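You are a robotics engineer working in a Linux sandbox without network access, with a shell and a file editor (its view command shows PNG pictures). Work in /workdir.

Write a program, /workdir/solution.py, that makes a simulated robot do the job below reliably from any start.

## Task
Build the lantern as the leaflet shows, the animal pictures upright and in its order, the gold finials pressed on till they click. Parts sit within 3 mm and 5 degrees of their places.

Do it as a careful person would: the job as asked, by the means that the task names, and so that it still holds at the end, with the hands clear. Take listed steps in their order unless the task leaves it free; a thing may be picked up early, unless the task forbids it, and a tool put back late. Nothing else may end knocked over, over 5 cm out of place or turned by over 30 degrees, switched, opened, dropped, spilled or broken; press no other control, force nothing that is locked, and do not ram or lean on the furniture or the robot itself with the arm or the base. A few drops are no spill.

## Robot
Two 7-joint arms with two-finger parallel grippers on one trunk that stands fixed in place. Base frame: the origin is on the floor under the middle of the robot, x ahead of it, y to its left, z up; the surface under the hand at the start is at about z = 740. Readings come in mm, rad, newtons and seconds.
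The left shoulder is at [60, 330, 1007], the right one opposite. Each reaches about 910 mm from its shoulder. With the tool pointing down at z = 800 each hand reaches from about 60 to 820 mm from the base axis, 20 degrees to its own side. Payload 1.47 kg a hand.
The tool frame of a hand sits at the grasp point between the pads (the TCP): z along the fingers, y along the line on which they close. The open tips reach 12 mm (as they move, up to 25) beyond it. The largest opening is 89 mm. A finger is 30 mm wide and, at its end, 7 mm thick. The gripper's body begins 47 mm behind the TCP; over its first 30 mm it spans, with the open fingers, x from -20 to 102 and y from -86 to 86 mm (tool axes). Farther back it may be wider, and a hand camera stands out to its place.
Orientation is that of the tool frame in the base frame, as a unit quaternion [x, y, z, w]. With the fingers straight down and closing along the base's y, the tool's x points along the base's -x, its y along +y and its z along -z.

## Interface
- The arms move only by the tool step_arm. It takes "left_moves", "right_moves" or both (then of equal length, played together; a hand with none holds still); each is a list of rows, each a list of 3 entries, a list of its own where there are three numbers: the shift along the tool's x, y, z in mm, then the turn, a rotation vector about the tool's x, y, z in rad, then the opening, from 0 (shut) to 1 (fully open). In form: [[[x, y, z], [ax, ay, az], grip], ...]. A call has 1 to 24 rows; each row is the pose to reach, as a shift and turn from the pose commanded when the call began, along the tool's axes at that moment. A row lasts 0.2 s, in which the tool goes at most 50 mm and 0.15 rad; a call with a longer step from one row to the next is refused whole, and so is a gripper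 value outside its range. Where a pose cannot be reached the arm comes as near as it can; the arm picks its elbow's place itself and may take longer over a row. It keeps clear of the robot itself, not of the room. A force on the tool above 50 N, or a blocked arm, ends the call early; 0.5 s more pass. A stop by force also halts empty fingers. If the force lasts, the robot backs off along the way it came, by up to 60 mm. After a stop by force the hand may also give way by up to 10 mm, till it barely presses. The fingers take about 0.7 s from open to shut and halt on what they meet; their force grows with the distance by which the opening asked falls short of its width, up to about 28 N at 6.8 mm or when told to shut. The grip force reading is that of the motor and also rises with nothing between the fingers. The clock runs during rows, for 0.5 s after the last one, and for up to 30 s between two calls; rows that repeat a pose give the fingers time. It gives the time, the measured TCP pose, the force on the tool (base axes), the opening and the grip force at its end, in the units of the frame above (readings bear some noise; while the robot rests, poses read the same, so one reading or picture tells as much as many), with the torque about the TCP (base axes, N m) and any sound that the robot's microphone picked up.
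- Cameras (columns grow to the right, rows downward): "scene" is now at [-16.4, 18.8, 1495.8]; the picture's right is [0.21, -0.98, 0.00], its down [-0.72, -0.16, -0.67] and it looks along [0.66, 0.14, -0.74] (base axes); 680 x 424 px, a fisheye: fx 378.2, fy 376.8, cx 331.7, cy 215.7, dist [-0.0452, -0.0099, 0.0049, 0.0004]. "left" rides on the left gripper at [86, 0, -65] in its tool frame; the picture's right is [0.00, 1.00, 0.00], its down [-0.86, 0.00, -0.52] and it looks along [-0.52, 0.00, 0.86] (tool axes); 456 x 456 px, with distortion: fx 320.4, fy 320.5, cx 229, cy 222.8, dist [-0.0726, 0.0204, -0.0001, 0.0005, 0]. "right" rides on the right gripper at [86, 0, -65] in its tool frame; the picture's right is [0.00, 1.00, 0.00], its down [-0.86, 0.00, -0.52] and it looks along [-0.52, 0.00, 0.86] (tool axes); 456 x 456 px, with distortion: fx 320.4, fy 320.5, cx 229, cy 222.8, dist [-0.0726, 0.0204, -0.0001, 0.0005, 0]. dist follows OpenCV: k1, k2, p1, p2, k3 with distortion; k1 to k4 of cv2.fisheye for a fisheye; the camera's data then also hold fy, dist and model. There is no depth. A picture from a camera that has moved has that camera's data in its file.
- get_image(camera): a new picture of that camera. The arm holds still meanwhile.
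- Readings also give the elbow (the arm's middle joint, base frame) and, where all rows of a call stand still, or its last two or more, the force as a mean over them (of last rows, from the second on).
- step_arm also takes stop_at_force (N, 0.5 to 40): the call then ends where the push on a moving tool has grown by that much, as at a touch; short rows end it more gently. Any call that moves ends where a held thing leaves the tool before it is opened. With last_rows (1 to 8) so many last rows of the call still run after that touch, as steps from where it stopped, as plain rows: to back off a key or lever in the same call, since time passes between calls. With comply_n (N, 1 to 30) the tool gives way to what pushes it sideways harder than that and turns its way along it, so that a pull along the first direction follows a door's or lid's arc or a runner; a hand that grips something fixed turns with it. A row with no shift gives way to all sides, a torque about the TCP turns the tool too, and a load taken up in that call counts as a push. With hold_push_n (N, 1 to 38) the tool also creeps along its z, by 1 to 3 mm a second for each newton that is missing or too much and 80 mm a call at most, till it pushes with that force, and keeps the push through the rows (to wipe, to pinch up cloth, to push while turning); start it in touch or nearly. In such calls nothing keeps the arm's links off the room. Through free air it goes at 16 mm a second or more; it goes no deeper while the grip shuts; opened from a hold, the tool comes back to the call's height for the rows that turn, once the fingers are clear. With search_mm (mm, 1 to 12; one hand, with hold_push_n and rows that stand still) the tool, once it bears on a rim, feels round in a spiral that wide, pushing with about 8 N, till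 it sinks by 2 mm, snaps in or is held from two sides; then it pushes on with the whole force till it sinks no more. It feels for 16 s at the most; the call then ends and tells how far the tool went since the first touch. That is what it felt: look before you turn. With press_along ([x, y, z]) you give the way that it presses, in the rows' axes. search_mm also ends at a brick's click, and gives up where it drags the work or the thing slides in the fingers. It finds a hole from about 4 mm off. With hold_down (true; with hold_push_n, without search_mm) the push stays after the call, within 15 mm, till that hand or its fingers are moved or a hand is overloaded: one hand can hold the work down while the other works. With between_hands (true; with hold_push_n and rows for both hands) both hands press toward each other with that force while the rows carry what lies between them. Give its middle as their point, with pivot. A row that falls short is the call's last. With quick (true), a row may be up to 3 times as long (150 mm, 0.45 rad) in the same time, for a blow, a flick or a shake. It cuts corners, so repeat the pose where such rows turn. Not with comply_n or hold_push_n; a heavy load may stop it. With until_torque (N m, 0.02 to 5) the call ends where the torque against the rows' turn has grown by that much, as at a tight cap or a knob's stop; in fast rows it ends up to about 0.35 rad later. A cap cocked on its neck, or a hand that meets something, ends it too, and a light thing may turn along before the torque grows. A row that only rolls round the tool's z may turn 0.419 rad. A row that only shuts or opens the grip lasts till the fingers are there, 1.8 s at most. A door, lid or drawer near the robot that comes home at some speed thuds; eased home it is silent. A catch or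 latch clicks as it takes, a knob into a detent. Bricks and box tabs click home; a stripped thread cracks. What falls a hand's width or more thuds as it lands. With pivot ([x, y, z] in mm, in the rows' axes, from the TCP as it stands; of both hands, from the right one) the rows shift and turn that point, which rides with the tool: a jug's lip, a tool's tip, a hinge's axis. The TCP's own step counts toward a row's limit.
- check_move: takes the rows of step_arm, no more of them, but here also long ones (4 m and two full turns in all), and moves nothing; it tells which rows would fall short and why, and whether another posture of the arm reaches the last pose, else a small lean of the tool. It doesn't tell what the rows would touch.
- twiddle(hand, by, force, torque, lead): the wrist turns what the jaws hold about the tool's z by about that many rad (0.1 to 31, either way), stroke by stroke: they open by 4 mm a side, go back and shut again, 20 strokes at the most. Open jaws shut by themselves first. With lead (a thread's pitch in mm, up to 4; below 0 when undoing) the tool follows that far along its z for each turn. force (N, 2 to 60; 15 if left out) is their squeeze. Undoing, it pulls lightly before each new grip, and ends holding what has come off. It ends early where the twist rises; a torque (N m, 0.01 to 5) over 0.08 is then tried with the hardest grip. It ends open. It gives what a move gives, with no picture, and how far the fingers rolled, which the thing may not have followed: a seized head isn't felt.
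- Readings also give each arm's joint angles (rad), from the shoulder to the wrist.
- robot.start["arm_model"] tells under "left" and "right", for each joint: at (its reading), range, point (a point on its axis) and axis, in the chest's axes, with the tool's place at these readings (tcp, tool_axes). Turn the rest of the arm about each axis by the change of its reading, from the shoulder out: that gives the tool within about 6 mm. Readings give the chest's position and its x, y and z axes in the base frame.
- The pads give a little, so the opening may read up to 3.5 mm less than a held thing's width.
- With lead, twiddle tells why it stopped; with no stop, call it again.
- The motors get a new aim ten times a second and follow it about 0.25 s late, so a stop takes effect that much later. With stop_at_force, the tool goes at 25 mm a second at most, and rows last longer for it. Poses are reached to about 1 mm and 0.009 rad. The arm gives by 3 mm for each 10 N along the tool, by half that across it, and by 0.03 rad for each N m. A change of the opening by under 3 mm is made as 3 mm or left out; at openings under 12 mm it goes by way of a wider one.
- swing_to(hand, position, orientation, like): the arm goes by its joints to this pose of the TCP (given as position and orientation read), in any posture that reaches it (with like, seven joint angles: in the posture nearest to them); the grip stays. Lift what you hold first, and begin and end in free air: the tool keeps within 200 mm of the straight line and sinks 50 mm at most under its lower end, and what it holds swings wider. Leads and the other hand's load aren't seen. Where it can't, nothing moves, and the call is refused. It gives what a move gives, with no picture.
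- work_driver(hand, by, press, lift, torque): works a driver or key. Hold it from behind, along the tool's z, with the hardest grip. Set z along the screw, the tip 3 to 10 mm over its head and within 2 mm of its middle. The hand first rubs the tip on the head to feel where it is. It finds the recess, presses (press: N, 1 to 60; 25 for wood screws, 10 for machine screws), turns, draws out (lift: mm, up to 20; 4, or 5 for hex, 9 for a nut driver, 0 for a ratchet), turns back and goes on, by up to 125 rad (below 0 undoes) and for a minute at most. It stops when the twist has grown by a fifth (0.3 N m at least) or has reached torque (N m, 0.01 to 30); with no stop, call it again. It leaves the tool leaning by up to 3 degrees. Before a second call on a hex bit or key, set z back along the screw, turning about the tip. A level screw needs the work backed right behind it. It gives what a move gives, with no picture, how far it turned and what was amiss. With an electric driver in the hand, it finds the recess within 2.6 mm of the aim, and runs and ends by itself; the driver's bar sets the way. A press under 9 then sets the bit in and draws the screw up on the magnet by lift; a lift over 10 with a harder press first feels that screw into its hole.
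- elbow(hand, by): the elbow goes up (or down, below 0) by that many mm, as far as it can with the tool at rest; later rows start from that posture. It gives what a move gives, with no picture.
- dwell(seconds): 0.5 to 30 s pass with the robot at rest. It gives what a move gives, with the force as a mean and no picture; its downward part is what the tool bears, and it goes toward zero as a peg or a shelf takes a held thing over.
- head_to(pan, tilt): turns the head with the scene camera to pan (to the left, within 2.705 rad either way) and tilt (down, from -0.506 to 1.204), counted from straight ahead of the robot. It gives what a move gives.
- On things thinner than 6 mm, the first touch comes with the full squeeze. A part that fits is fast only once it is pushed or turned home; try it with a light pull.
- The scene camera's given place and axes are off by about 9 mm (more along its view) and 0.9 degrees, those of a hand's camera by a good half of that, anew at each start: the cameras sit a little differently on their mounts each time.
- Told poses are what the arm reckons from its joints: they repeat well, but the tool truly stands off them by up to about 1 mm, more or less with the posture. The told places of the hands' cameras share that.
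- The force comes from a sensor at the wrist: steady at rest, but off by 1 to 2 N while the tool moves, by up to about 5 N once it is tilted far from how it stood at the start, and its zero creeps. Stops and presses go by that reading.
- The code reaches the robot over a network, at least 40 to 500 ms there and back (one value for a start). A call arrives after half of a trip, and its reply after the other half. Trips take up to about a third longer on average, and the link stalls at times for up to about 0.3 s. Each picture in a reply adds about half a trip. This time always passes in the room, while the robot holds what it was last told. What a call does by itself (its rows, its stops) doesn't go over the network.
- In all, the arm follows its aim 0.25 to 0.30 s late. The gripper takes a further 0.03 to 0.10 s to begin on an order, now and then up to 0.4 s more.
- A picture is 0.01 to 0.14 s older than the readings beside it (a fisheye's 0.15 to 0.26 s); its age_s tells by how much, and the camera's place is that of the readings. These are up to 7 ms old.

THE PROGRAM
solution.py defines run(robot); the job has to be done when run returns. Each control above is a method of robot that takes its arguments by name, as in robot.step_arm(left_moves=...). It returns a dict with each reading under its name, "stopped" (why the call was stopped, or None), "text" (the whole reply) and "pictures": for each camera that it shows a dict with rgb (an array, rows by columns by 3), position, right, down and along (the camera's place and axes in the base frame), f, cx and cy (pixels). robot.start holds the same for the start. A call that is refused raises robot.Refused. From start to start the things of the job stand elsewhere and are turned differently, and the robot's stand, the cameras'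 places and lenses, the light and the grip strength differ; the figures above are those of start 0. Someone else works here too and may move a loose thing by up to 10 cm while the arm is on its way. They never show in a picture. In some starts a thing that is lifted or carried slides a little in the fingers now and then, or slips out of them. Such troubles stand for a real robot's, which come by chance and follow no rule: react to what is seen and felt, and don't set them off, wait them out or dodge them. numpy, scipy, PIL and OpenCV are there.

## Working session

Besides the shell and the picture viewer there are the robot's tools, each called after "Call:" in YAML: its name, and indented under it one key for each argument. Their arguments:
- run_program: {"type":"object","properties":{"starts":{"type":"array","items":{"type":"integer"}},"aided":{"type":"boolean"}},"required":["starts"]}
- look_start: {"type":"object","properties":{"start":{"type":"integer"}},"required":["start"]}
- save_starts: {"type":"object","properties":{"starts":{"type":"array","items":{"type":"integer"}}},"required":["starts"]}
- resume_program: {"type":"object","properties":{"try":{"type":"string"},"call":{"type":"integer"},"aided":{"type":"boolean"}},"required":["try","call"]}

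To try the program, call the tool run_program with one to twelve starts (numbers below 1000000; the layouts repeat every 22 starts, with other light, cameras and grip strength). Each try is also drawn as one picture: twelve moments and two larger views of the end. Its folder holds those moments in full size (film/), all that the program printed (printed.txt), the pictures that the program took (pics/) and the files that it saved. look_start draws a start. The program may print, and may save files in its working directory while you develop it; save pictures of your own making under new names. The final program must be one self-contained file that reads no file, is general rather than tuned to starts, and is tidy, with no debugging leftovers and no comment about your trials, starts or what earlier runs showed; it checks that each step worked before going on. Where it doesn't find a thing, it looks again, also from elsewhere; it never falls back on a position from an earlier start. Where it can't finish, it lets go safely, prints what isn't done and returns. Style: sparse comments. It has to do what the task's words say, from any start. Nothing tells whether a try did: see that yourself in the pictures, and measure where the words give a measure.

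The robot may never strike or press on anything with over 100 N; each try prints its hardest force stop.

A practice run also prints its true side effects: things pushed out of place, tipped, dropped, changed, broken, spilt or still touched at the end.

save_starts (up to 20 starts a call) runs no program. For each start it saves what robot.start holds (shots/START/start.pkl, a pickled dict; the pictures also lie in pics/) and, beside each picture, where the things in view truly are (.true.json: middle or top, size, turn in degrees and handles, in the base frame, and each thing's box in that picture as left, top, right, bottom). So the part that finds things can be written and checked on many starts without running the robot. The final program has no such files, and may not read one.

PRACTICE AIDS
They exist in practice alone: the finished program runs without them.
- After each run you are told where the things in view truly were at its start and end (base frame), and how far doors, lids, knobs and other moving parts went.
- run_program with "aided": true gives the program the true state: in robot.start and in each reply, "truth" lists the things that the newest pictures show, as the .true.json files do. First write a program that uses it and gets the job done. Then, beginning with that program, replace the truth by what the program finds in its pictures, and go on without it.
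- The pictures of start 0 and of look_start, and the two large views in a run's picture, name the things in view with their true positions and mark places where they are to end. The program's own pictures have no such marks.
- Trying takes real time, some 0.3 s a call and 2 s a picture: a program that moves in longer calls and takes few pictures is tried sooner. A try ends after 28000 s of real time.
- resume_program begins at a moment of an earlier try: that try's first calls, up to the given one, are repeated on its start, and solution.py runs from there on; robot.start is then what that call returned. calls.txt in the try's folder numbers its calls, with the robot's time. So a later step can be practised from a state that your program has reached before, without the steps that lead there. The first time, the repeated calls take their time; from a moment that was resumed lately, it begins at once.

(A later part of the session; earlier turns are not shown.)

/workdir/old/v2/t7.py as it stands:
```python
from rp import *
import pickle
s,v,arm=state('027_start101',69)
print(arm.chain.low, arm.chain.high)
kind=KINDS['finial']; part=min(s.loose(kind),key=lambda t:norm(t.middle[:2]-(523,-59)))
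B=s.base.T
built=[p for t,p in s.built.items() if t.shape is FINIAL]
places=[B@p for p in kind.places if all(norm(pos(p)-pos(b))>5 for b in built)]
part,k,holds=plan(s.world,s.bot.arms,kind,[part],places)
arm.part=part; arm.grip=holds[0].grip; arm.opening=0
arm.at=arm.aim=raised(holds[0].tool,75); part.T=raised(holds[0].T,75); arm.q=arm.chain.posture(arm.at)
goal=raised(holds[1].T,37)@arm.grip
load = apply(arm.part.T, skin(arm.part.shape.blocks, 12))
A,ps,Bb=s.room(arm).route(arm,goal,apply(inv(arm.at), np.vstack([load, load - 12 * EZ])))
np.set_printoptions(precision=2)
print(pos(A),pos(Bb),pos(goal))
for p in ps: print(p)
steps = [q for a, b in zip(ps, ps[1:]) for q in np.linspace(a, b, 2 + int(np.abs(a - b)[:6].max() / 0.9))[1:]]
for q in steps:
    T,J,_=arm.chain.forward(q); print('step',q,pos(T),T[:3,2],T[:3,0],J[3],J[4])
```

```bash
cd /workdir/stage; cat f_plan.py; cat x_dev.py
```

```text
# ---------------------------------------------------------------- planning

HOVER = 75.0
LOOK = 25.0


class Hold:
    """An arm with one grip on a part that is, or counts as being, at the pose T."""

    def __init__(self, cost, arm, grip, T):
        self.cost, self.arm, self.grip, self.T = cost, arm, grip, T

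    @property
    def tool(self):
        return self.T @ self.grip


class Room:
    """What the arms have to keep clear of just now, and the ways that this leaves them."""

    def __init__(self, world, arms, groups):
        wall = block((-500, 1500), (world.low[1] - 235, world.low[1] - 35), (0, 2500))
        self.world, self.arms, self.groups = world, arms, groups
        self.boxes = Boxes(groups + [([wall], np.eye(4))])

    def gaps(self, arm, q, points, radii, enough):
        """Distances of the points on the hand, and of the arm, from the things; and of all from the table."""
        T, joints, _ = arm.chain.forward(q)
        points = apply(T, points)
        limbs = np.array([joints[3], (joints[3] + joints[4]) / 2, joints[4], joints[6]])
        thick = vec(122, 90, 70, 55)
        return (np.r_[self.boxes.gaps(points, radii, enough), self.boxes.gaps(limbs, thick, enough)],
                min((points[:, 2] - radii).min(), (limbs[:, 2] - thick).min()) - TABLE)

    def stance(self, arm, T, gap, rise):
        """The cost of coming down to the tool pose T from `rise` above it."""
        points, radii = hand_points(gap, 6)
        if (apply(T, points)[:, 2] - radii).min() < TABLE + 0.7:
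            return np.inf
        q, cost = arm.chain.posture(raised(T, rise)), 0.0
        for height in (rise, rise / 2, 15, 0):
            q = None if q is None else arm.chain.solve(raised(T, height), q)
            if q is None or abs(q[6]) > arm.chain.high[6] - 0.1:
                return np.inf
            gaps = self.gaps(arm, q, points, radii, 12)[0]
            if gaps.min() < 0.3:
                return np.inf
            cost = max(cost, (above(10 - gaps) ** 2).sum() / 25 + 6 * above(0.85 - q[3]))
        return cost

    def hold(self, kind, arm, grip, T, rise=None):
        """The best way to take a part at T or, coming from `rise` above, to put it there."""
        gap, best = kind.release if rise else kind.opening, Hold(np.inf, arm, grip, T)
        for (cost, askew), S in product(kind.askew[:1] if rise else kind.askew, kind.turns):
            if cost < best.cost:
                there = T @ askew @ S
                lift = TABLE + 1.2 - apply(there @ grip, hand_points(gap, 6)[0])[:, 2].min()
                there = raised(there, lift) if cost and 0 < lift < 6 else there
                cost += self.stance(arm, there @ grip, gap, rise or HOVER)
                best = Hold(cost, arm, grip, there) if cost < best.cost else best
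        return best

    def holds(self, kind, T, rise=None, failed=()):
        """All the workable holds at T, the cheapest first."""
        found = []
        for (cost, grip), arm in product(kind.grips, self.arms):
            found.append(self.hold(kind, arm, grip, T, rise))
            found[-1].cost += cost / 2 + 2 * sum(h.arm is arm and h.grip is grip for h in failed)
        return sorted((h for h in found if h.cost < np.inf), key=lambda h: h.cost)

    def match(self, kind, holds, T, rise=None, bound=np.inf):
        """The cheapest of the holds that also works at T: the cost of both, that hold and the one at T."""
        best = bound, None, None
        for hold in holds:
            if hold.cost < best[0]:
                other = self.hold(kind, hold.arm, hold.grip, T, rise)
                if hold.cost + other.cost < best[0]:
                    best = hold.cost + other.cost, hold, other
        return best

    def spots(self, kind):
        """Poses in which a part can be set down on the table for a while, those between the arms first."""
        grid = np.array([(x, y, TABLE + 10) for x in np.arange(90, 400, 50) + self.world.low[0]
                         for y in np.arange(self.world.low[1] + 200, self.world.high[1] - 200, 50)])
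        grid = grid[self.boxes.distances(grid).min(0) > norm(kind.shape.points.max(0)[:2]) + 45]
        grid = grid[np.argsort(np.hypot(grid[:, 0] - 400, grid[:, 1]))[:12]]
        return [[shift(x, y) @ rest for rest in kind.rests] for x, y, _ in grid]

    def relay(self, kind, takes, puts):
        """The cost and the four holds for going by way of the table."""
        best = np.inf, None
        for n, poses in enumerate(self.spots(kind)):
            if best[0] < takes[0].cost + puts[0].cost + 2 + 2 * n:
                break
            for T in poses:
                second, put, again = self.match(kind, puts[:4], T, None, best[0] - takes[0].cost)
                if put:
                    first, take, down = self.match(kind, takes[:4], T, HOVER, best[0] - second)
                    best = (first + second, [take, down, again, put]) if take else best
        return best

    def passing(self, kind, giver, receiver):
        """The two holds for passing a pane from one hand's grip to the other's."""
        options = []
        for x in (400, 460):
            T = level((x, 0, TABLE + 180), np.pi / 2 * np.sign(giver.arm.chain.shoulder[1]))
            give = Hold(self.stance(giver.arm, T @ giver.grip, kind.opening, 20), giver.arm, giver.grip, T)
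            beside = Room(self.world, self.arms, self.groups + [(hand_blocks(kind.release), give.tool)])
            options.append([give, beside.hold(kind, receiver.arm, receiver.grip, T)])
        return min(options, key=lambda pair: pair[0].cost + pair[1].cost)

    def handover(self, kind, takes, puts):
        """The cost and the holds for passing a pane, taken by its end, to the other hand and maybe back."""
        best = np.inf, None
        for take, put in product(takes, puts):
            if take.cost + put.cost < best[0] and take.grip[0, 3] > 25:
                helper = [Hold(0.0, arm, END_GRIP, None) for arm in self.arms if arm not in (take.arm, put.arm)]
                hands = [take, *helper, put]
                holds = [take, *(h for a, b in zip(hands, hands[1:]) for h in self.passing(kind, a, b)), put]
                cost = sum(h.cost for h in holds) + 4 * len(helper)
                best = (cost, holds) if cost < best[0] else best
        return best

    def vantage(self, arm, point, distance, lean=0.0, side=0.0, spin=0.0):
        """A tool pose from which the camera looks at the point; `side` and `spin` count from straight outward."""
        out = point - arm.chain.shoulder
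        side += heading(out)
        for back, more in sorted(product((0, 12, 25, 40), range(-120, 121, 30)), key=lambda c: c[0] + abs(c[1]) / 2):
            R = rot(lean * cross(EZ, vec(np.cos(side), np.sin(side), 0)) + rad(back) * unit(cross(out, EZ)))
            camera = pose(point, R) @ from_above((0, 0, 0), heading(out) + spin + rad(more)) @ turn(np.pi / 2 * EZ)
            T = camera @ shift(z=-distance) @ inv(MOUNT)
            q = arm.chain.posture(T)
            if q is not None and q[3] > 0.75 and self.gaps(arm, q, *hand_points(89, 20), 40)[0].min() > 20:
                return T
        return None

    def lifts(self, arm, T, q):
        """Straight ways up from T, or back along the tool: for each its end and the postures on it."""
        inward = unit((arm.chain.shoulder - pos(T)) * (1, 1, 0))
        found = [(T, [q])]
        for height in (60, 130, 200):
            for way in (EZ, EZ + 0.3 * inward, EZ + 0.6 * inward, EZ - T[:3, 2]):
                top, postures = shift(*(height / way[2] * way)) @ T, [q]
                for S in between(T, top, 20) if arm.chain.posture(top) is not None else ():
                    postures.append(None if postures[-1] is None else arm.chain.solve(S, postures[-1]))
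                if len(postures) > 1 and postures[-1] is not None:
                    found.append((top, postures))
        return found

    def route(self, arm, goal, load):
        """A way to the goal: the pose to rise to, the postures to swing through and the pose to sink from."""
        points, radii = hand_points(round(arm.opening), 20)
        points, radii = np.vstack([points, load]), np.r_[radii, np.zeros(len(load))]

        def clearance(postures):
            return min(min(gaps.min(), table) for gaps, table in (self.gaps(arm, q, points, radii, 30) for q in postures))

        def ends(T, q):
            """The roomiest lift to each height, and how much tighter it is than T itself."""
            here, best = min(clearance([q]), 10), {}
            for top, postures in self.lifts(arm, T, q):
                height, room = round(top[2, 3] - T[2, 3]), clearance(postures)
                if room > min(here, 2) - 1 and above(here - room) < best.get(height, (np.inf,))[0] - 1:
                    best[height] = above(here - room), top, postures[-1]
            return here, best

        last = arm.chain.posture(goal)
        if last is None:
            raise Trouble('out of reach for the %s arm' % arm.name)
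        (start, ups), (end, downs) = ends(arm.aim, arm.q), ends(goal, last)
        hub = arm.chain.posture(from_above(arm.chain.shoulder + (370, -0.3 * arm.chain.shoulder[1], 130), 0))
        best = -np.inf, None
        for by_hub, (up, down) in product((False, True), sorted(product(ups, downs), key=sum)):
            (loss, A, first), (more, B, _) = ups[up], downs[down]
            postures = [first, arm.chain.posture(B)]
            if by_hub:
                postures.insert(1, np.r_[hub[:6], (first[6] + postures[1][6]) / 2])
            room = clearance(np.vstack([np.linspace(a, b, 2 + int(np.abs(a - b).max() / 0.05))
                                        for a, b in zip(postures, postures[1:])]))
            if room > min(start, end, 7) - 1 and room - 2 * max(loss, more) > best[0] + 1:
                best = room - 2 * max(loss, more), (A, postures, B)
            if best[0] > 20:
                break
        if best[1] is None:
            raise Trouble('no free way for the %s arm' % arm.name)
        return best[1]


def plan(world, arms, kind, parts, places):
    """Which of the parts to bring to one of the places, and the holds on its way: two for each carry."""
    rooms = {part: Room(world, arms, world.groups(part)) for part in parts}
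    takes = ({arm.part: [Hold(0.0, arm, arm.grip, arm.part.T)] for arm in arms if arm.part} or
             {part: rooms[part].holds(kind, part.T, failed=part.failed) for part in parts})
    parts = sorted((p for p in takes if takes[p]), key=lambda p: takes[p][0].cost)
    best, rise = (np.inf, None), max(kind.entry + LOOK, HOVER)
    for part, T in product(parts, places):
        cost, take, put = rooms[part].match(kind, takes[part], T, rise, best[0])
        best = (cost, (part, [take, put])) if take else best
    if best[0] > 7 and kind.shape not in (POST, FRAME):
        for part, T in product(parts, places):
            puts = rooms[part].holds(kind, T, rise)
            by_way = rooms[part].handover if kind.shape in PANES.values() else rooms[part].relay
            cost, holds = by_way(kind, takes[part], puts) if puts else (np.inf, None)
            if holds:
                best = min(best, (cost + 4, (part, holds)), key=lambda option: option[0])
                break
    if best[1] is None:
        raise Trouble('no grip reaches it')
    return best[1]


# ---- development logging
import pickle, time, traceback
np.set_printoptions(precision=1, suppress=True, linewidth=200)
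NAMES = {id(k.shape): n for n, k in KINDS.items()}
NAMES.update({id(globals()[n]): n for n in ('BASE', 'LEAFLET', 'CARTON', 'PAD', 'RACK', 'STAND', 'REST', 'POST_ROW')})
DEV = dict(n=0, truth=[], looks=[], t0=time.time(), depth=0, out=None, pics=0)
def P(*a):
    if DEV['out'] is None: DEV['out'] = open('log.txt', 'w')
    _print(*a, file=DEV['out'], flush=True)
import builtins
_print = builtins.print
def print(*a):
    P('!!', *a); _print(*a)
def wrapm(cls, name):
    def deco(f):
        orig = getattr(cls, name)
        setattr(cls, name, lambda *a, **k: f(orig, *a, **k))
    return deco
def err(shape, T):
    key = NAMES[id(shape)]; m = apply(T, shape.middle)
    c = [t for t in DEV['truth'] if key in t['name'] and 'stand' not in t['name'] and 'rack' not in t['name'] and 'rest' not in t['name']]
    if not c: return ''
    t = min(c, key=lambda t: norm(np.array(t['centre']) - m))
    return 'ERR %s' % (m - t['centre'] + (0, 0, 13 * (key == 'candle')))
class Spy:
    def __init__(s, robot): s.r = robot; s.start = robot.start; s.Refused = robot.Refused
    def __getattr__(s, name):
        def call(**kw):
            DEV['n'] += 1
            try: r = getattr(s.r, name)(**kw)
            except s.Refused as e: P(' REFUSED', name, e); raise
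            if name == 'get_image':
                t = r.get('truth'); DEV['truth'] = (t['things'] if isinstance(t, dict) else t) or []; DEV['pic'] = r['pictures'][kw['camera']]
            elif name not in ('dwell', 'head_to') or 'heard' in r['text']:
                h = 'right' if 'right_moves' in kw or kw.get('hand') == 'right' else 'left'
                rows = kw.get(h + '_moves', [])
                extra = ' | '.join(l for l in r['text'].split('\n') if l and not l.startswith(('left', 'right', 'time_s', 'chest', 'head')))[:200]
                st = r['stopped'] or ''
                P('  ', DEV['n'], name[:5], h[0], len(rows), kw.get('stop_at_force', ''), 't%.0f' % r['time_s'], np.array(r[h + '_position']), 'F', np.array(r[h + '_force']),
                  'g', r[h + '_finger_gap'], 'STOP' if 'force on the tool changed' in st else st, '' if st and 'heard' not in extra else extra)
            return r
        return call
@wrapm(Worker, 'look')
def _(orig, s, arm=None):
    v = orig(s, arm)
    pic = dict(DEV['pic']); pic['rgb'] = cv2.imencode('.png', np.ascontiguousarray(pic['rgb']))[1]
    DEV['looks'].append(dict(n=DEV['n'], cam=arm.name if arm else 'scene', pic=pic, told=v.told, hands=v.hands, camera=dict(v.camera.__dict__), truth=DEV['truth'],
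        things=[(NAMES[id(t.shape)], t.T.copy(), s.built.get(t)) for t in s.world.things], table=(s.world.low, s.world.high),
        held=[s.world.things.index(a.part) if a.part else None for a in s.bot.arms], q=[a.q for a in s.bot.arms]))
    P(' look', len(DEV['looks']) - 1, arm.name if arm else 'scene', 'call', DEV['n'])
    return v
@wrapm(World, 'find')
def _(orig, s, views, shape, *a, **k):
    DEV['depth'] += 1; r = orig(s, views, shape, *a, **k); DEV['depth'] -= 1
    P(' find', NAMES[id(shape)], [('%.2f' % sc, *np.round(pos(T)[:2]).astype(int).tolist()) for sc, T in r])
    return r
@wrapm(World, 'fit')
def _(orig, s, views, shape, starts, *a, **k):
    f, T = orig(s, views, shape, starts, *a, **k)
    if not DEV['depth']:
        import sys
        D = inv(starts[0]) @ T
        P(' FIT', sys._getframe(2).f_code.co_name, NAMES[id(shape)], '%.2f %d' % (f.score, f.count), 'moved', apply(T, shape.middle) - apply(starts[0], shape.middle),
          'deg', np.degrees(rotvec(D[:3, :3])), 'swell %.2f' % f.swell, err(shape, T))
    return f, T
_Fit = Fit
class Fit(_Fit):
    def __init__(s, *a, **k):
        _Fit.__init__(s, *a, **k); DEV['fit'] = s
@wrapm(Worker, 'measure_lantern')
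def _(orig, s, view, *a):
    try: return orig(s, view, *a)
    finally:
        f = DEV['fit']; P(' LANTERN %.2f %d' % (f.score, f.count), f.x[:3], '%.2f deg' % np.degrees(f.x[3]), 'swell %.2f' % f.swell, '->', pos(s.base.T)[:2], '%.2f' % np.degrees(yaw_of(s.base.T)))
@wrapm(Worker, 'has_slid')
def _(orig, s, arm, height, ledge):
    DEV['ev'] = []; r = orig(s, arm, height, ledge); P(' SLID', r, np.array(DEV['ev']), err(arm.part.shape, arm.part.T)); return r
@wrapm(Sight, 'evidence')
def _(orig, s, *a):
    r = orig(s, *a); DEV.setdefault('ev', []).append(r.max()); return r
@wrapm(Worker, 'calibrate')
def _(orig, s, arm, views):
    try: return orig(s, arm, views)
    finally:
        f = DEV['fit']; P(' CAL', arm.name, '%.2f %d' % (f.score, f.count), f.x[:3], np.degrees(f.x[3:6]).round(2).tolist(), 'spread', f.spread[:3].round(2).tolist(), np.degrees(f.spread[3:6]).round(2).tolist(),
          'base', pos(s.base.T)[:2], 'z %.2f yaw %.2f swell %.2f' % (f.x[8], np.degrees(yaw_of(s.base.T)), f.swell))
@wrapm(World, 'find_table')
def _(orig, s, v):
    orig(s, v); P(' table', s.low, s.high)
@wrapm(Builder, 'lower')
def _(orig, s, arm, goal, height, force, *a):
    r = orig(s, arm, goal, height, force, *a); P(' LOWER', NAMES[id(arm.part.shape)], 'from %.0f short %.1f' % (height, r), 'off', pos(arm.part.T)[:2] - pos(goal)[:2]); return r
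@wrapm(Builder, 'bearing_end')
def _(orig, s, arm):
    m = arm.moment; r = orig(s, arm); P(' END', r, (arm.moment - m).round(2).tolist()); return r
@wrapm(Guess, 'missed')
def _(orig, s, offset, end):
    orig(s, offset, end); P(' MISSED', offset, 'next', s.best())
@wrapm(Builder, 'press')
def _(orig, s, part, *a):
    c = s.bot.clicks; r = orig(s, part, *a); P(' PRESS', NAMES[id(part.shape)], r[0].name, 'height %.1f clicks' % r[1], s.bot.clicks - c); return r
@wrapm(Builder, 'shows')
def _(orig, s, part, *a):
    r = orig(s, part, *a)
    if not r: P(' NOT SHOWN')
    return r
_plan = plan
def plan(world, arms, kind, parts, places):
    t = time.time(); part, holds = _plan(world, arms, kind, parts, places)
    P('PLAN', NAMES[id(kind.shape)], pos(part.T)[:2].round(), '->', pos(holds[-1].T)[:2].round(), ['%s%d:%.1f' % (h.arm.name[0], ([g[1] is h.grip for g in kind.grips] + [True]).index(True), h.cost) for h in holds],
      '%.0fs' % (time.time() - t), 'call', DEV['n'], 'real %.0f' % (time.time() - DEV['t0']))
    return part, holds
_run = run
def run(robot):
    DEV.update(n=0, truth=[], looks=[], t0=time.time(), depth=0, out=None)
    try: _run(Spy(robot))
    except Exception: P(traceback.format_exc()); _print('EXCEPTION')
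    finally:
        P('END real %.0f calls %d' % (time.time() - DEV['t0'], DEV['n'])); pickle.dump(DEV['looks'], open('looks.pkl', 'wb'))
```

```bash
cd /workdir/stage; cat g_job.py
```

```text
# ---------------------------------------------------------------- looking and getting about

PARKS = {'left': from_above((260, 540, 1100), rad(45)), 'right': from_above((400, -330, 1100), 0)}
OVERVIEW = {'left': ((-200, 450), (60, 420), (100, 90), (-200, 70)), 'right': ((-190, -350), (70, -330))}
WRIST = block(55, 55, (-330, -190))


class Worker:
    def __init__(self, robot):
        self.bot, self.world = Bot(robot), World()
        self.cameras = {name: Camera() for name in ('scene', 'left', 'right')}
        self.unexplored = [([block(2000, 2000, (0, 170))], shift(z=TABLE))]
        self.base, self.built = None, {}

    def look(self, arm=None):
        """A view from an arm's camera or, without one, from the head."""
        name = arm.name if arm else 'scene'
        self.bot.call('dwell', seconds=0.5)
        picture = self.bot.call('get_image', camera=name)['pictures'][name]
        axes = np.column_stack([picture[key] for key in ('right', 'down', 'along')])
        told = arm.at @ MOUNT if arm else pose(picture['position'], rot(rotvec(axes)))
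        hands = [(finger_blocks(a.gap + 2.8 * bool(a.part)) + BODY * (a is not arm), a.at) for a in self.bot.arms]
        return View(picture, told, self.cameras[name], hands)

    def room(self, arm, *without):
        other = self.bot.other(arm)
        return Room(self.world, self.bot.arms, self.world.groups(arm.part, *without) + self.unexplored +
                    [(hand_blocks(other.gap) + [WRIST], other.at)])

    def go(self, arm, goal):
        distance, bend = apart(arm.aim, goal)
        if distance > 10 or bend > 0.06:
            load = apply(arm.part.T, skin(arm.part.shape.blocks, 12)) if arm.part else np.zeros((0, 3))
            A, postures, B = self.room(arm).route(arm, goal, apply(inv(arm.at), np.vstack([load, load - 18 * EZ])))
            if A is not arm.aim:
                arm.move(A, within=5)
            steps = [q for a, b in zip(postures, postures[1:])
                     for q in np.linspace(a, b, 2 + int(np.abs(a - b)[:6].max() / 0.9))[1:]]
            for q in steps[:-1]:
                arm.swing(arm.chain.forward(q)[0], q)
            arm.swing(B, steps[-1])
        if apart(arm.aim, goal)[0] > 2:
            arm.move(goal)

    def park(self, arm):
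        self.go(arm, PARKS[arm.name])

    def travel(self, arm, goal):
        other = self.bot.other(arm)
        if not other.part:
            self.park(other)
        self.go(arm, goal)

    def views_of(self, arm, *aims):
        """Views from those of the vantages that the arm can get to."""
        views = []
        for aim in aims:
            T = self.room(arm).vantage(arm, *aim)
            try:
                if T is not None:
                    self.travel(arm, T)
                    views.append(self.look(arm))
            except Lost:
                raise
            except Trouble as trouble:
                print('skipped a view:', trouble)
        return views

    def overview(self, arm):
        middle = (self.world.low + self.world.high) / 2
        return self.views_of(arm, *[(np.r_[middle + spot, TABLE], 450) for spot in OVERVIEW[arm.name]])

    def scene(self):
        for arm in self.bot.arms:
            self.park(arm)
        return self.look()

    def calibrate(self, arm, views):
        """Find how the camera sits on the hand, from the open fingertips and from the base seen from all round."""
        middle, ring = pos(self.base.T) + DECK * EZ, rad(vec(0, 72, 144, -144, -72))
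        views = views + self.views_of(arm, *[(middle + 45 * vec(np.sin(a), np.cos(a), 0), 320, rad(20), a, spin)
                                             for a, spin in zip(ring, rad(vec(0, 70, 130, -130, -70)))])
        camera, sigma = self.cameras[arm.name], (5, 5, 8, 0.008, 0.008, 0.008)
        tips = [Sight(view, OPEN_TIPS) for view in views[-4:]]
        for sight in tips:
            sight.screens = Boxes([(KNUCKLES, sight.view.told @ inv(MOUNT))])
        first = Fit(tips, lambda x: [inv(MOUNT @ nudge(x))] * len(tips), sigma, 30).x
        camera.fix = nudge(first)
        views = [v for v in views if v.inside(v.project(middle), 20)[0]]
        B = self.world.slide(views, BASE, self.base.T, 22, [self.base])[1]

        def poses(x):
            fix, base = nudge(x[:6]), B @ level(x[6:9], x[9])
            return ([inv(MOUNT @ fix)] * len(tips) +
                    [inv(shift(*off) @ view.told @ fix) @ base for view, off in zip(views, x[10:].reshape(-1, 3))])

        fit = Fit(tips + [Sight(view, BASE) for view in views], poses,
                  sigma + (3, 3, 0.6, 0.01) + (0.35,) * 3 * len(views), 7, first)
        if len(views) < 3 or fit.score < 0.5:
            raise Trouble('the %s camera does not show the base clearly' % arm.name)
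        camera.fix, self.base.T = nudge(fit.x[:6]), B @ level((fit.x[6], fit.x[7], 0), fit.x[9])

    def find_base(self, views):
        for view in views:
            for score, T in self.world.find([view], BASE, standing(0, np.pi / 2, 6)):
                if score > 0.2:
                    return level(pos(T), wrap(yaw_of(T), np.pi / 2))
        raise Trouble('the base is not to be seen')

    def survey(self):
        self.bot.call('head_to', pan=0.15, tilt=0.85)
        self.world.find_table(self.look())
        views = [self.scene()]
        self.world.find_table(views[0])
        self.world.things, self.base = [], None
        for arm in self.bot.arms:
            arm.jaws(FULL_GAP)
            own = self.overview(arm)
            views += own
            self.base = self.base or self.world.add(BASE, self.find_base(views))
            self.calibrate(arm, own)
        head = views[0]
        head.camera.fix = nudge(Fit([Sight(head, BASE)], lambda x: [inv(head.told @ nudge(x)) @ self.base.T],
                                    (5, 5, 8, 0.012, 0.012, 0.012), 15).x)
        self.world.survey(views)
        self.built, self.unexplored = {self.base: np.eye(4)}, []

    def loose(self, kind):
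        return [t for t in self.world.things if t.shape is kind.shape and t not in self.built]

    def free_arm(self, point):
        arm = min((a for a in self.bot.arms if not a.part), key=lambda a: norm(point - a.chain.shoulder))
        arm.jaws(FULL_GAP)
        return arm

    def views_around(self, point):
        point = np.r_[point[:2], TABLE]
        return self.views_of(self.free_arm(point), (point, 420), (point, 420, rad(20), np.pi / 2))

    def sweep(self):
        """Look all over the table for the parts that aren't known."""
        views = [self.scene()]
        for arm in self.bot.arms:
            if not arm.part:
                arm.jaws(FULL_GAP)
                views += self.overview(arm)
        for kind in KINDS.values():
            missing = len(kind.places) - sum(t.shape is kind.shape for t in self.world.things)
            for _, T in self.world.find(views, kind.shape, kind.rests, missing) if missing > 0 else ():
                self.world.add(kind.shape, T)

    def seek(self, kind, part):
        """Look for a part that went astray: first around where it was, then all over the table."""
        self.world.things.remove(part)
        views = self.views_around(part.middle)
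        found = views and self.world.find(views, kind.shape, kind.rests, near=(part.middle, 160))
        if found and found[0][0] > 0.1:
            self.world.add(kind.shape, found[0][1])
        else:
            self.sweep()

    def seek_lantern(self):
        views = self.views_around(pos(self.base.T))
        things, self.world.things = self.world.things, [t for t in self.world.things if t not in self.built]
        try:
            self.shift_lantern(self.find_base(views))
        finally:
            self.world.things = things

    def shift_lantern(self, B):
        for thing, place in self.built.items():
            thing.T = raised(B, TABLE - B[2, 3]) @ place

    def sharpen(self, views, part, T):
        """Of the level poses around T, the one at which most of the part's edges show."""
        sights = [Sight(view, part.shape, self.world.others(part), True) for view in views]
        shifts = apply(turn(yaw_of(views[-1].T) * EZ), np.mgrid[-4:4.1:0.4, -8:8.1:0.4, :1].reshape(3, -1).T)
        middle = pose(apply(T, part.shape.middle))
        turned = [middle @ turn(rad(a) * EZ) @ inv(middle) @ T for a in (0, -2, 2)]
        shown = np.array([sum(sight.evidence(S, shifts) for sight in sights) for S in turned])
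        a, k = np.unravel_index(np.argmax(shown), shown.shape)
        return shift(*shifts[k]) @ turned[a]

    def locate(self, kind, part, views):
        """Measure a loose part, or one in the other hand, from close by."""
        T, middle = part.T, shift(*kind.shape.middle)
        starts, frame, sigma = [T], pose(part.middle), (6, 6, 0.2, 0, 0, 0.15)
        held = any(arm.part is part for arm in self.bot.arms)
        if held:
            starts, frame, sigma = [raised(T, -z) for z in (0, 7, 14)], T @ middle, (1.5, 1.5, 3, 0.01, 0.01, 0.01)
        elif kind.shape in PANES.values():
            frame, sigma = T, (3, 4, 0.2, 0.06, 0, 0.1)
        elif kind.shape is FINIAL:
            starts.append(T @ middle @ turn(np.pi * EX) @ inv(middle))
        T = self.world.fit(views, kind.shape, starts, frame, sigma, 22, [part])[1]
        T = self.sharpen(views, part, T)
        fit, T = self.world.fit(views, kind.shape, [T], frame, np.array(sigma) / 3, 3, [part], True)
        if fit.score < 0.4 or fit.count < 20:
            raise Lost(part)
        return T if held or kind.shape is FINIAL else level(pos(T), yaw_of(T))

    def has_slid(self, arm, height, ledge):
        """Whether a held part that bears at that height has slid down in the fingers and is in, not on the ledge."""
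        part, ahead = arm.part, unit(cross(arm.at[:3, 1], EZ))
        sight = Sight(self.look(arm), part.shape, self.world.others(part), True)
        along, down = np.mgrid[-2.5:2.6:0.25, -2:2.1:0.25].reshape(2, -1, 1)
        inside, caught = (sight.evidence(part.T, along * ahead - (down + slide) * EZ, 0).max()
                          for slide in (height, above(height - ledge - 1)))
        return inside > 1.1 * caught

    def measure_lantern(self, view):
        """The pose of the base as this view and its arm have it; once the frame is on, that counts."""
        top = [t for t in self.built if t.shape is FRAME]
        marks = top or [t for t in self.built if t.shape in (BASE, POST)]
        sights = [Sight(view, t.shape, self.world.others(t), bool(top)) for t in marks]
        B = self.base.T
        fit = Fit(sights, lambda x: [inv(view.T) @ B @ level(x[:3], x[3]) @ self.built[t] for t in marks],
                  (3, 3, 0.5, 0.015), 10)
        if fit.score < 0.35:
            raise Lost(self.base)
        ahead = unit(view.T[:3, 2] * (1, 1, 0))
        depth = B[:3, :3] @ fit.x[:3] @ ahead
        B = B @ level(fit.x[:3], fit.x[3])
        # A low camera tells distance poorly.
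        if top and view.T[2, 2] > -0.7 and abs(depth) < 3.5:
            B = shift(*(-depth * ahead)) @ B
        self.shift_lantern(B)
        return B

    def shows(self, part, view):
        """Whether the view shows a built-in part at its place."""
        middle = shift(*part.shape.middle)
        goal = self.measure_lantern(view) @ self.built[part]
        fit, T = self.world.fit([view], part.shape, [goal], goal @ middle, (1, 1, 1, 0.015, 0.015, 0.02), 5, [part], True)
        distance, bend = apart(T @ middle, goal @ middle)
        return fit.score > 0.5 and distance < 2.5 and bend < 0.06


# ---------------------------------------------------------------- building

class Guess:
    """Where an opening may truly lie, counted from its measured place, after the tries that missed it."""

    spots = np.mgrid[-5:5.1:0.25, -5:5.1:0.25].reshape(2, -1).T

    def __init__(self):
        self.chance = (1 + self.spots ** 2 @ (0.14, 0.22)) ** -3

    def fits(self, offsets):
        return np.exp(-(((self.spots - offsets[..., None, :]) / 1.0) ** 4).sum(-1))

    def best(self):
        return self.spots[np.argmax(self.fits(self.spots) @ self.chance)]

    def missed(self, offset, end):
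        """`end` is 1 or -1 where the part bore on that end of its x axis, else 0."""
        self.chance *= 1 - 0.9 * self.fits(offset)
        if end:
            self.chance *= np.where(end * (offset - self.spots)[:, 0] > 0.6, 1, 0.1)


class Builder(Worker):
    def take(self, kind, part, hold, planned):
        """Take the part, which the hold expects to be at the pose `planned`."""
        arm, giver, relative = hold.arm, self.bot.other(hold.arm), inv(planned) @ hold.T
        part.failed.append(hold)
        hover, views = raised(part.T @ relative @ hold.grip, HOVER), []
        inward = np.sign(hover[:3, 1] @ (arm.chain.shoulder - pos(hover)))
        # From straight above, a pane shows only its edge.
        for aside in (45 * inward, 0) if kind.shape in PANES.values() else (0,):
            self.travel(arm, hover @ shift(y=aside))
            arm.jaws(kind.opening)
            views.append(self.look(arm))
        T = self.locate(kind, part, views)
        distance, bend = apart(part.T @ relative @ hold.grip, T @ relative @ hold.grip)
        tool = T @ relative @ hold.grip
        if giver.part is not part:
            part.T = part.home = T
            if distance > 15 or bend > 0.25 or self.room(arm, part).stance(arm, tool, kind.opening, HOVER) == np.inf:
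                raise Trouble('it lies otherwise than it seemed')
        arm.move(raised(tool, HOVER - 12), step=6)
        if arm.feel(tool, 5, 5):
            arm.withdraw(60 * EZ)
            raise Trouble('the fingers met something on their way down')
        arm.jaws(0)
        if abs(arm.gap - kind.width) > 1.5 + kind.width / 15:
            arm.jaws(kind.opening)
            arm.withdraw(HOVER * EZ)
            raise Trouble('the fingers missed it')
        if giver.part is part:
            giver.let_go(kind.opening)
            giver.withdraw(-HOVER * giver.at[:3, 2])
        gripped = T @ relative
        gripped = raised(gripped, (apply(T, kind.shape.middle) - apply(gripped, kind.shape.middle))[2])
        off = inv(tool) @ arm.at
        arm.part, arm.width, part.failed = part, arm.gap, []
        arm.grip = inv(gripped) @ tool @ pose(pos(off) * (1, 0, 1), rot(rotvec(off[:3, :3]) * EY))
        arm.withdraw(HOVER * EZ)

    def lower(self, arm, goal, height, force):
        """Bring the held part down on its goal from a height till it bears; gives how far above the goal it is."""
        tool = goal @ arm.grip
        start = raised(arm.at, above(tool[2, 3] + height + 9 - arm.at[2, 3]))
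        arm.send([start] + between(start, raised(tool, height + 9), 8) + [raised(tool, height + h) for h in (7, 5)])
        arm.feel(raised(tool, -10), force, 2.5 if height > 70 else 1.3)
        return arm.part.T[2, 3] - goal[2, 3]

    def bearing_end(self, arm):
        """Lean a little on a part that has caught: 1 or -1 for the end of its x axis that bears, else 0."""
        force, moment = arm.force, arm.moment
        arm.feel(raised(arm.aim, -4), 15, 2)
        push = max(arm.force[2] - force[2], 2)
        point = pos(arm.at) + 1000 * cross(EZ, arm.moment - moment) / push
        end = apply(inv(arm.part.T), point)[0]
        return np.sign(end) * (abs(end) > 20)

    def feel_in(self, kind, arm, goal, ledge, push):
        """Lower the held part to its goal, trying around it while it catches on the ledge; gives its height."""
        guess, height, looked = Guess(), arm.part.T[2, 3] - goal[2, 3] - 9, np.inf
        for _ in range(20):
            offset = guess.best()
            height = self.lower(arm, goal @ shift(*offset), height, push)
            if height < 0.6 * ledge:
                return height
            if height < kind.may_slide and abs(height - looked) > 3:
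                if self.has_slid(arm, height, ledge):
                    return height
                looked = height
            guess.missed(offset, self.bearing_end(arm) if kind.shape is RAIL else 0)
        arm.withdraw(LOOK * EZ)
        raise Trouble('it does not go in')

    def set_down(self, kind, arm, T):
        part = arm.part
        self.travel(arm, raised(T, 45) @ arm.grip)
        self.feel_in(kind, arm, T, 14, 3.5)
        arm.let_go(kind.release)
        part.T = T
        arm.withdraw(HOVER * EZ)

    def put_aside(self, kind, arm):
        """Put the held part back where it came from or, if it stays put by itself, on a free spot."""
        room = self.room(arm)
        for T in [arm.part.home] + [T for poses in room.spots(kind) for T in poses if not kind.topples]:
            hold = room.hold(kind, arm, arm.grip, T, HOVER)
            if hold.cost < 10:
                return self.set_down(kind, arm, hold.T)
        raise Trouble('there is no room to put it down')

    def seat(self, kind, arm, place):
        """Feel the held part into its place and let go; tells whether it surely went all the way."""
        part = arm.part
        self.travel(arm, raised(self.base.T @ place, kind.entry + LOOK) @ arm.grip)
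        goal = self.measure_lantern(self.look(arm)) @ place
        height = self.feel_in(kind, arm, goal, kind.ledge, kind.push)
        if height > 2.5:
            arm.feel(raised(arm.at, -height - 12), 12, 2.5)
            height = part.T[2, 3] - goal[2, 3]
        arm.let_go(kind.release)
        self.built[part], part.T = place, self.base.T @ place
        arm.withdraw(HOVER * EZ)
        return abs(height) < 2.5

    def press(self, part, near, forces, clicks):
        """Press on a built-in part with the shut fingertips, harder each time, till there is one more click.

        Gives the arm that did it, and how far the part then stands above its place.
        """
        low, high = max(part.shape.blocks, key=lambda b: b[1, 2])
        top = apply(part.T, np.r_[(low + high)[:2] / 2, high[2]])
        room, options = Room(self.world, self.bot.arms, self.world.groups(part)), []
        for arm, spin in product(self.bot.arms, rad(np.arange(0, 360, 30))):
            T = from_above(top, heading(top - arm.chain.shoulder) + spin) @ shift(z=-reach_of_tips(0))
            cost = room.stance(arm, T, 0, 50) + abs(np.sin(spin)) - np.cos(spin) / 4 + 2 * (arm is not near)
            options.append((cost, arm, T))
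        cost, arm, T = min(options, key=lambda option: option[0])
        if cost == np.inf:
            raise Trouble('the fingertips cannot get at it')
        arm.jaws(0)
        self.travel(arm, raised(T, 40))
        height = 25
        for force in (*forces, 0):
            arm.send([raised(arm.at, 3), raised(T, height + 10), raised(T, height + 7), raised(T, height + 5)])
            arm.feel(raised(T, -9), 3, 2.5)
            height = arm.at[2, 3] - T[2, 3]
            if not force or height < -5 or self.bot.clicks > clicks:
                break
            arm.feel(raised(arm.at, -50), force, 2)
        arm.withdraw(50 * EZ)
        return arm, height

    def secure(self, kind, part, arm, sure, clicks):
        """Check a part that has been let go at its place, and press it home where that is needed."""
        if kind.shape is FINIAL:
            arm, height = self.press(part, arm, (15, 25, 35, 40), clicks)
        elif self.shows(part, self.look(arm)) and sure:
            return
        else:
            arm, height = self.press(part, arm, (10,), self.bot.clicks)
        if abs(height) < 3.5:
            self.measure_lantern(self.look(arm))
            if kind.shape is FINIAL and self.bot.clicks == clicks:
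                print('a finial was pressed as hard as can be, but was not heard to click')
            return
        print('it stands too high' if height > 0 else 'it is not at its place')
        del self.built[part]
        part.T = raised(part.T, height)
        if height < 0:
            self.world.things.remove(part)

    def vacant(self, kind):
        taken = [place for part, place in self.built.items() if part.shape is kind.shape]
        return [place for place in kind.places if all(apart(place, other)[0] > 10 for other in taken)]

    def install(self, kind):
        """Bring one part to a vacant place; gives what `secure` needs to know."""
        if not self.loose(kind):
            self.sweep()
        if not self.loose(kind):
            raise Trouble('it is not to be seen')
        B = self.base.T
        part, holds = plan(self.world, self.bot.arms, kind, self.loose(kind), [B @ place for place in self.vacant(kind)])
        if not holds[0].arm.part:
            self.take(kind, part, holds[0], part.T)
        for down, again in zip(holds[1::2], holds[2::2]):
            if kind.shape in PANES.values():
                self.travel(down.arm, down.T @ down.arm.grip)
            else:
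                self.set_down(kind, down.arm, down.T)
            self.take(kind, part, again, down.T)
        arm, clicks = holds[-1].arm, self.bot.clicks
        return part, arm, self.seat(kind, arm, inv(B) @ holds[-1].T), clicks

    def recover(self, kind, trouble, tries):
        holder = next((arm for arm in self.bot.arms if arm.part), None)
        if isinstance(trouble, Lost) and trouble.part is self.base:
            self.seek_lantern()
        elif isinstance(trouble, Lost) and not holder:
            self.seek(kind, trouble.part)
        elif holder and tries % 2 == 0 and not kind.topples:
            self.put_aside(kind, holder)
        elif not holder and tries % 3 == 0:
            for part in self.loose(kind):
                self.seek(kind, part)

    def persist(self, name, step, *arguments):
        """Carry out a step with a kind of part, putting right what goes wrong."""
        last = None
        for tries in range(10):
            try:
                if last:
                    self.recover(KINDS[name], last, tries)
                return step(KINDS[name], *arguments)
            except Trouble as trouble:
                print('%s: %s' % (name, trouble))
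                last = trouble
        raise last

    def build(self):
        for last in (False, False, True):
            try:
                self.survey()
                break
            except Trouble as trouble:
                print('survey:', trouble)
                if last:
                    raise
        for name, kind in KINDS.items():
            for _ in range(len(kind.places) + 4):
                if self.vacant(kind):
                    self.persist(name, self.secure, *self.persist(name, self.install))
            if self.vacant(kind):
                raise Trouble('the %s does not stay in its place' % name)

    def leave(self):
        """Put down what is still held, take the hands away and tell what isn't done."""
        for arm in sorted(self.bot.arms, key=lambda a: not a.part):
            try:
                if arm.part:
                    self.put_aside(next(k for k in KINDS.values() if k.shape is arm.part.shape), arm)
                self.park(arm)
            except Trouble as trouble:
                print('%s arm: %s' % (arm.name, trouble))
        undone = ['%d x %s' % (len(self.vacant(kind)), name) for name, kind in KINDS.items() if self.vacant(kind)]
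        print('not built in: ' + ', '.join(undone) if undone else 'the lantern is built')


def run(robot):
    builder = Builder(robot)
    try:
        builder.build()
    except Trouble as trouble:
        print('giving up:', trouble)
    builder.leave()
```

```bash
cd /workdir; ls runs/031_start0 runs/031_start0/film | head -50; cat stage/t7.py stage/rp.py; ls shots | head -30
```

```text
runs/031_start0:
calls.txt
film
film.png
log.txt
looks.pkl
pics
printed.txt
solution.py

runs/031_start0/film:
00_0s.png
01_29s.png
02_69s.png
03_158s.png
04_226s.png
05_316s.png
06_435s.png
07_607s.png
08_793s.png
09_989s.png
10_1158s.png
11_1333s.png
from rp import *
# rectified panes in their stands, from the survey views of many layouts
import json
rows=[]
runs=sorted(glob.glob('/workdir/runs/031_start*'))
def rect(v,T,w=94,h=96):
    u,z=np.meshgrid(np.linspace(-47,47,w),np.linspace(96,0,h))
    side=np.sign((pos(v.T)-pos(T))@T[:3,1])
    uv=np.float32(v.project(apply(T,np.stack([-side*u,0*u,z],-1).reshape(-1,3))).reshape(h,w,2))
    return cv2.remap(bgr(v),uv,None,cv2.INTER_CUBIC)
for r in runs:
    r=r.split('/')[-1]; L=looks(r); ims=[]
    i=next(k for k,e in enumerate(L) if any(n=='frame' and p is not None for n,T,p in e['things']))
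    for name in ('rabbit','dog','cat','bear'):
        best=(-1,None)
        for k in range(18,len(L)):
            e=L[k]; T,p=[(T,p) for n,T,p in e['things'] if n==name][0]
            if p is None: continue
            c=pos(e['told']); B=e['things'][0][1]; m=apply(T,(0,0,48)); out=unit((m-pos(B))*(1,1,0)); d=c-m
            inside=not any(n=='frame' and p is not None for n,T,p in e['things'])
            q=(abs(d@out) if inside else d@out)/norm(d)*(unit(-d)@e['told'][:3,2]>0.86)
            if q>best[0]: best=(q,k,T)
        s,v,a=state(r,best[1]); ims.append(rect(v,best[2]))
    rows.append(np.hstack(ims))
im=cv2.resize(np.vstack(rows),None,fx=1.5,fy=1.5)
s,v,a=state('031_start9',40)
cv2.imwrite('/workdir/pics/t.png',im)
import pickle,glob,sys,os,json
import numpy as np
sys.path.insert(0,'/workdir')
from montage import mont
D=os.path.dirname(os.path.abspath(__file__))
for f in ('a_geo.py','b_vision.py','c_models.py','d_arms.py','e_world.py','f_plan.py','g_job.py'):
    exec(compile(open(D+'/'+f).read(),f,'exec'))
np.set_printoptions(precision=1,suppress=True,linewidth=170)
NAMES={id(k.shape):n for n,k in KINDS.items()}; NAMES.update({id(globals()[n]):n for n in('BASE','LEAFLET','CARTON','PAD','RACK','STAND','REST')})
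SHAPES={n:(KINDS[n].shape if n in KINDS else globals()[n]) for n in NAMES.values()}
_st=pickle.load(open('/workdir/shots/0/start.pkl','rb'))
class FakeRobot: start=_st
@lru_cache(8)
def looks(run): return pickle.load(open(glob.glob('/workdir/runs/%s*/looks.pkl'%run)[0],'rb'))
def state(run,i):
    """(worker, view, arm) as at look i"""
    e=looks(run)[i]; w=Builder(FakeRobot()); cam=Camera(); cam.__dict__.update(e['camera'])
    pic=dict(e['pic']); pic['rgb']=cv2.imdecode(pic['rgb'],1)
    w.world.low,w.world.high=e['table']; w.unexplored=[]
    for n,T,place in e['things']:
        t=w.world.add(SHAPES[n],T.copy())
        if n=='BASE': w.base=t
        if place is not None: w.built[t]=place
    for a,h,(blocks,at),q in zip(w.bot.arms,e['held'],e['hands'],e['q']):
        a.at=a.aim=at; a.q=q; a.gap=a.opening=2*blocks[0][0][1]-2.8*(h is not None and int(run[:3])>22)
        if h is not None: a.part=w.world.things[h]; a.grip=inv(a.part.T)@at
    hands=[(finger_blocks(a.gap+2.8*bool(a.part))+BODY*(a.name!=e['cam']),a.at) for a in w.bot.arms]
    v=View(pic,e['told'],cam,hands); v.truth=e['truth']
    return w,v,{a.name:a for a in w.bot.arms}.get(e['cam'])
def truth(v,shape,T):
    key=NAMES[id(shape)]; m=apply(T,shape.middle)
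    c=[t for t in v.truth if key in t['name']]
    return min(c,key=lambda t:norm(np.array(t['centre'])-m)) if c else None
def bgr(view,gamma=0.7): return (255*(np.clip(view.rgb[...,::-1],0,255)/255)**gamma).astype(np.uint8).copy()
def upright(view,im): return im if view.fisheye else im[::-1,::-1].copy()
def draw(sights,Ts,zoom=3,pad=20,crop=True,reach=3,chan=False):
    view=sights[0].view; im=bgr(view)
    if chan: im=cv2.cvtColor(np.uint8(np.clip(view.channel(sights[0].shape.colour)*170,0,255)),cv2.COLOR_GRAY2BGR)
    im=cv2.resize(im,None,fx=zoom,fy=zoom,interpolation=cv2.INTER_CUBIC); alluv=[np.zeros((0,2))]
    for s,T in zip(sights,Ts):
        M=inv(view.T)@T; s.measure(M,reach)
        if not len(s.points): continue
        uv=view.pixels(apply(M,s.points)); r=s.errors(M); alluv.append(uv)
        for p,d,w in zip(uv,r,s.weight):
            c=(0,255,0) if abs(d)<0.6 and w>0.1 else (0,255,255) if abs(d)<1.2 and w>0.1 else (255,0,255) if w>0.1 else (255,128,0)
            cv2.circle(im,tuple(np.rint((p+0.5)*zoom-0.5).astype(int)),0 if zoom<2 else 1,c,-1)
    uv=np.vstack(alluv)
    if crop and len(uv):
        a=np.maximum((uv.min(0)-pad)*zoom,0).astype(int); b=((uv.max(0)+pad)*zoom).astype(int)
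        im=im[a[1]:b[1],a[0]:b[0]]
    return upright(view,im)
def wire(v,groups,im=None,zoom=1,col=(0,255,0)):
    im=cv2.resize(bgr(v),None,fx=zoom,fy=zoom,interpolation=cv2.INTER_CUBIC) if im is None else im
    for blocks,T in groups:
        for b in blocks:
            C=apply(inv(v.T)@T,corners(b))
            for i in range(8):
                for k in (1,2,4):
                    if not i&k:
                        P=C[i]+(C[i|k]-C[i])*np.linspace(0,1,12)[:,None]; P=P[(P[:,2]>5)&(np.hypot(P[:,0],P[:,1])<(1.2 if not v.fisheye else 3)*P[:,2])]
                        if len(P)>1: cv2.polylines(im,[np.rint((v.pixels(P)+0.5)*zoom-0.5).astype(np.int32)],False,col,1)
    return im
def row(ims,out='/workdir/pics/t.png'):
    h=max(i.shape[0] for i in ims); cv2.imwrite(out,np.hstack([cv2.copyMakeBorder(i,0,h-i.shape[0],0,4,0) for i in ims]))
def grid(run,idx,cols=6,size=300,out='/workdir/pics/t.png'):
    ims=[]
    for i in idx:
        w,v,a=state(run,i); im=upright(v,bgr(v)); ims.append(cv2.resize(im,(size,size*im.shape[0]//im.shape[1]),interpolation=cv2.INTER_AREA))
    mont(ims,out,cols,labels=list(idx))
FITS=[]; _Fit=Fit
class Fit(_Fit):
    def __init__(s,*a,**k): _Fit.__init__(s,*a,**k); FITS.append(s)
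0
1
10
11
12
13
14
15
16
17
18
19
2
20
21
3
4
5
6
7
8
9
```

```bash
cd /workdir/stage; sed -i 's/e=L\[k\]; T,p=\[(T,p) for n,T,p in e\[.things.\] if n==name\]\[0\]/e=L[k]; T,p=([(T,p) for n,T,p in e["things"] if n==name]+[(None,None)])[0]/' t7.py; timeout 300 python3 t7.py; ls -la ../pics/t.png
```

```text
-rw-r--r-- 1 agent agent 456584 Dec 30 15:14 ../pics/t.png
```

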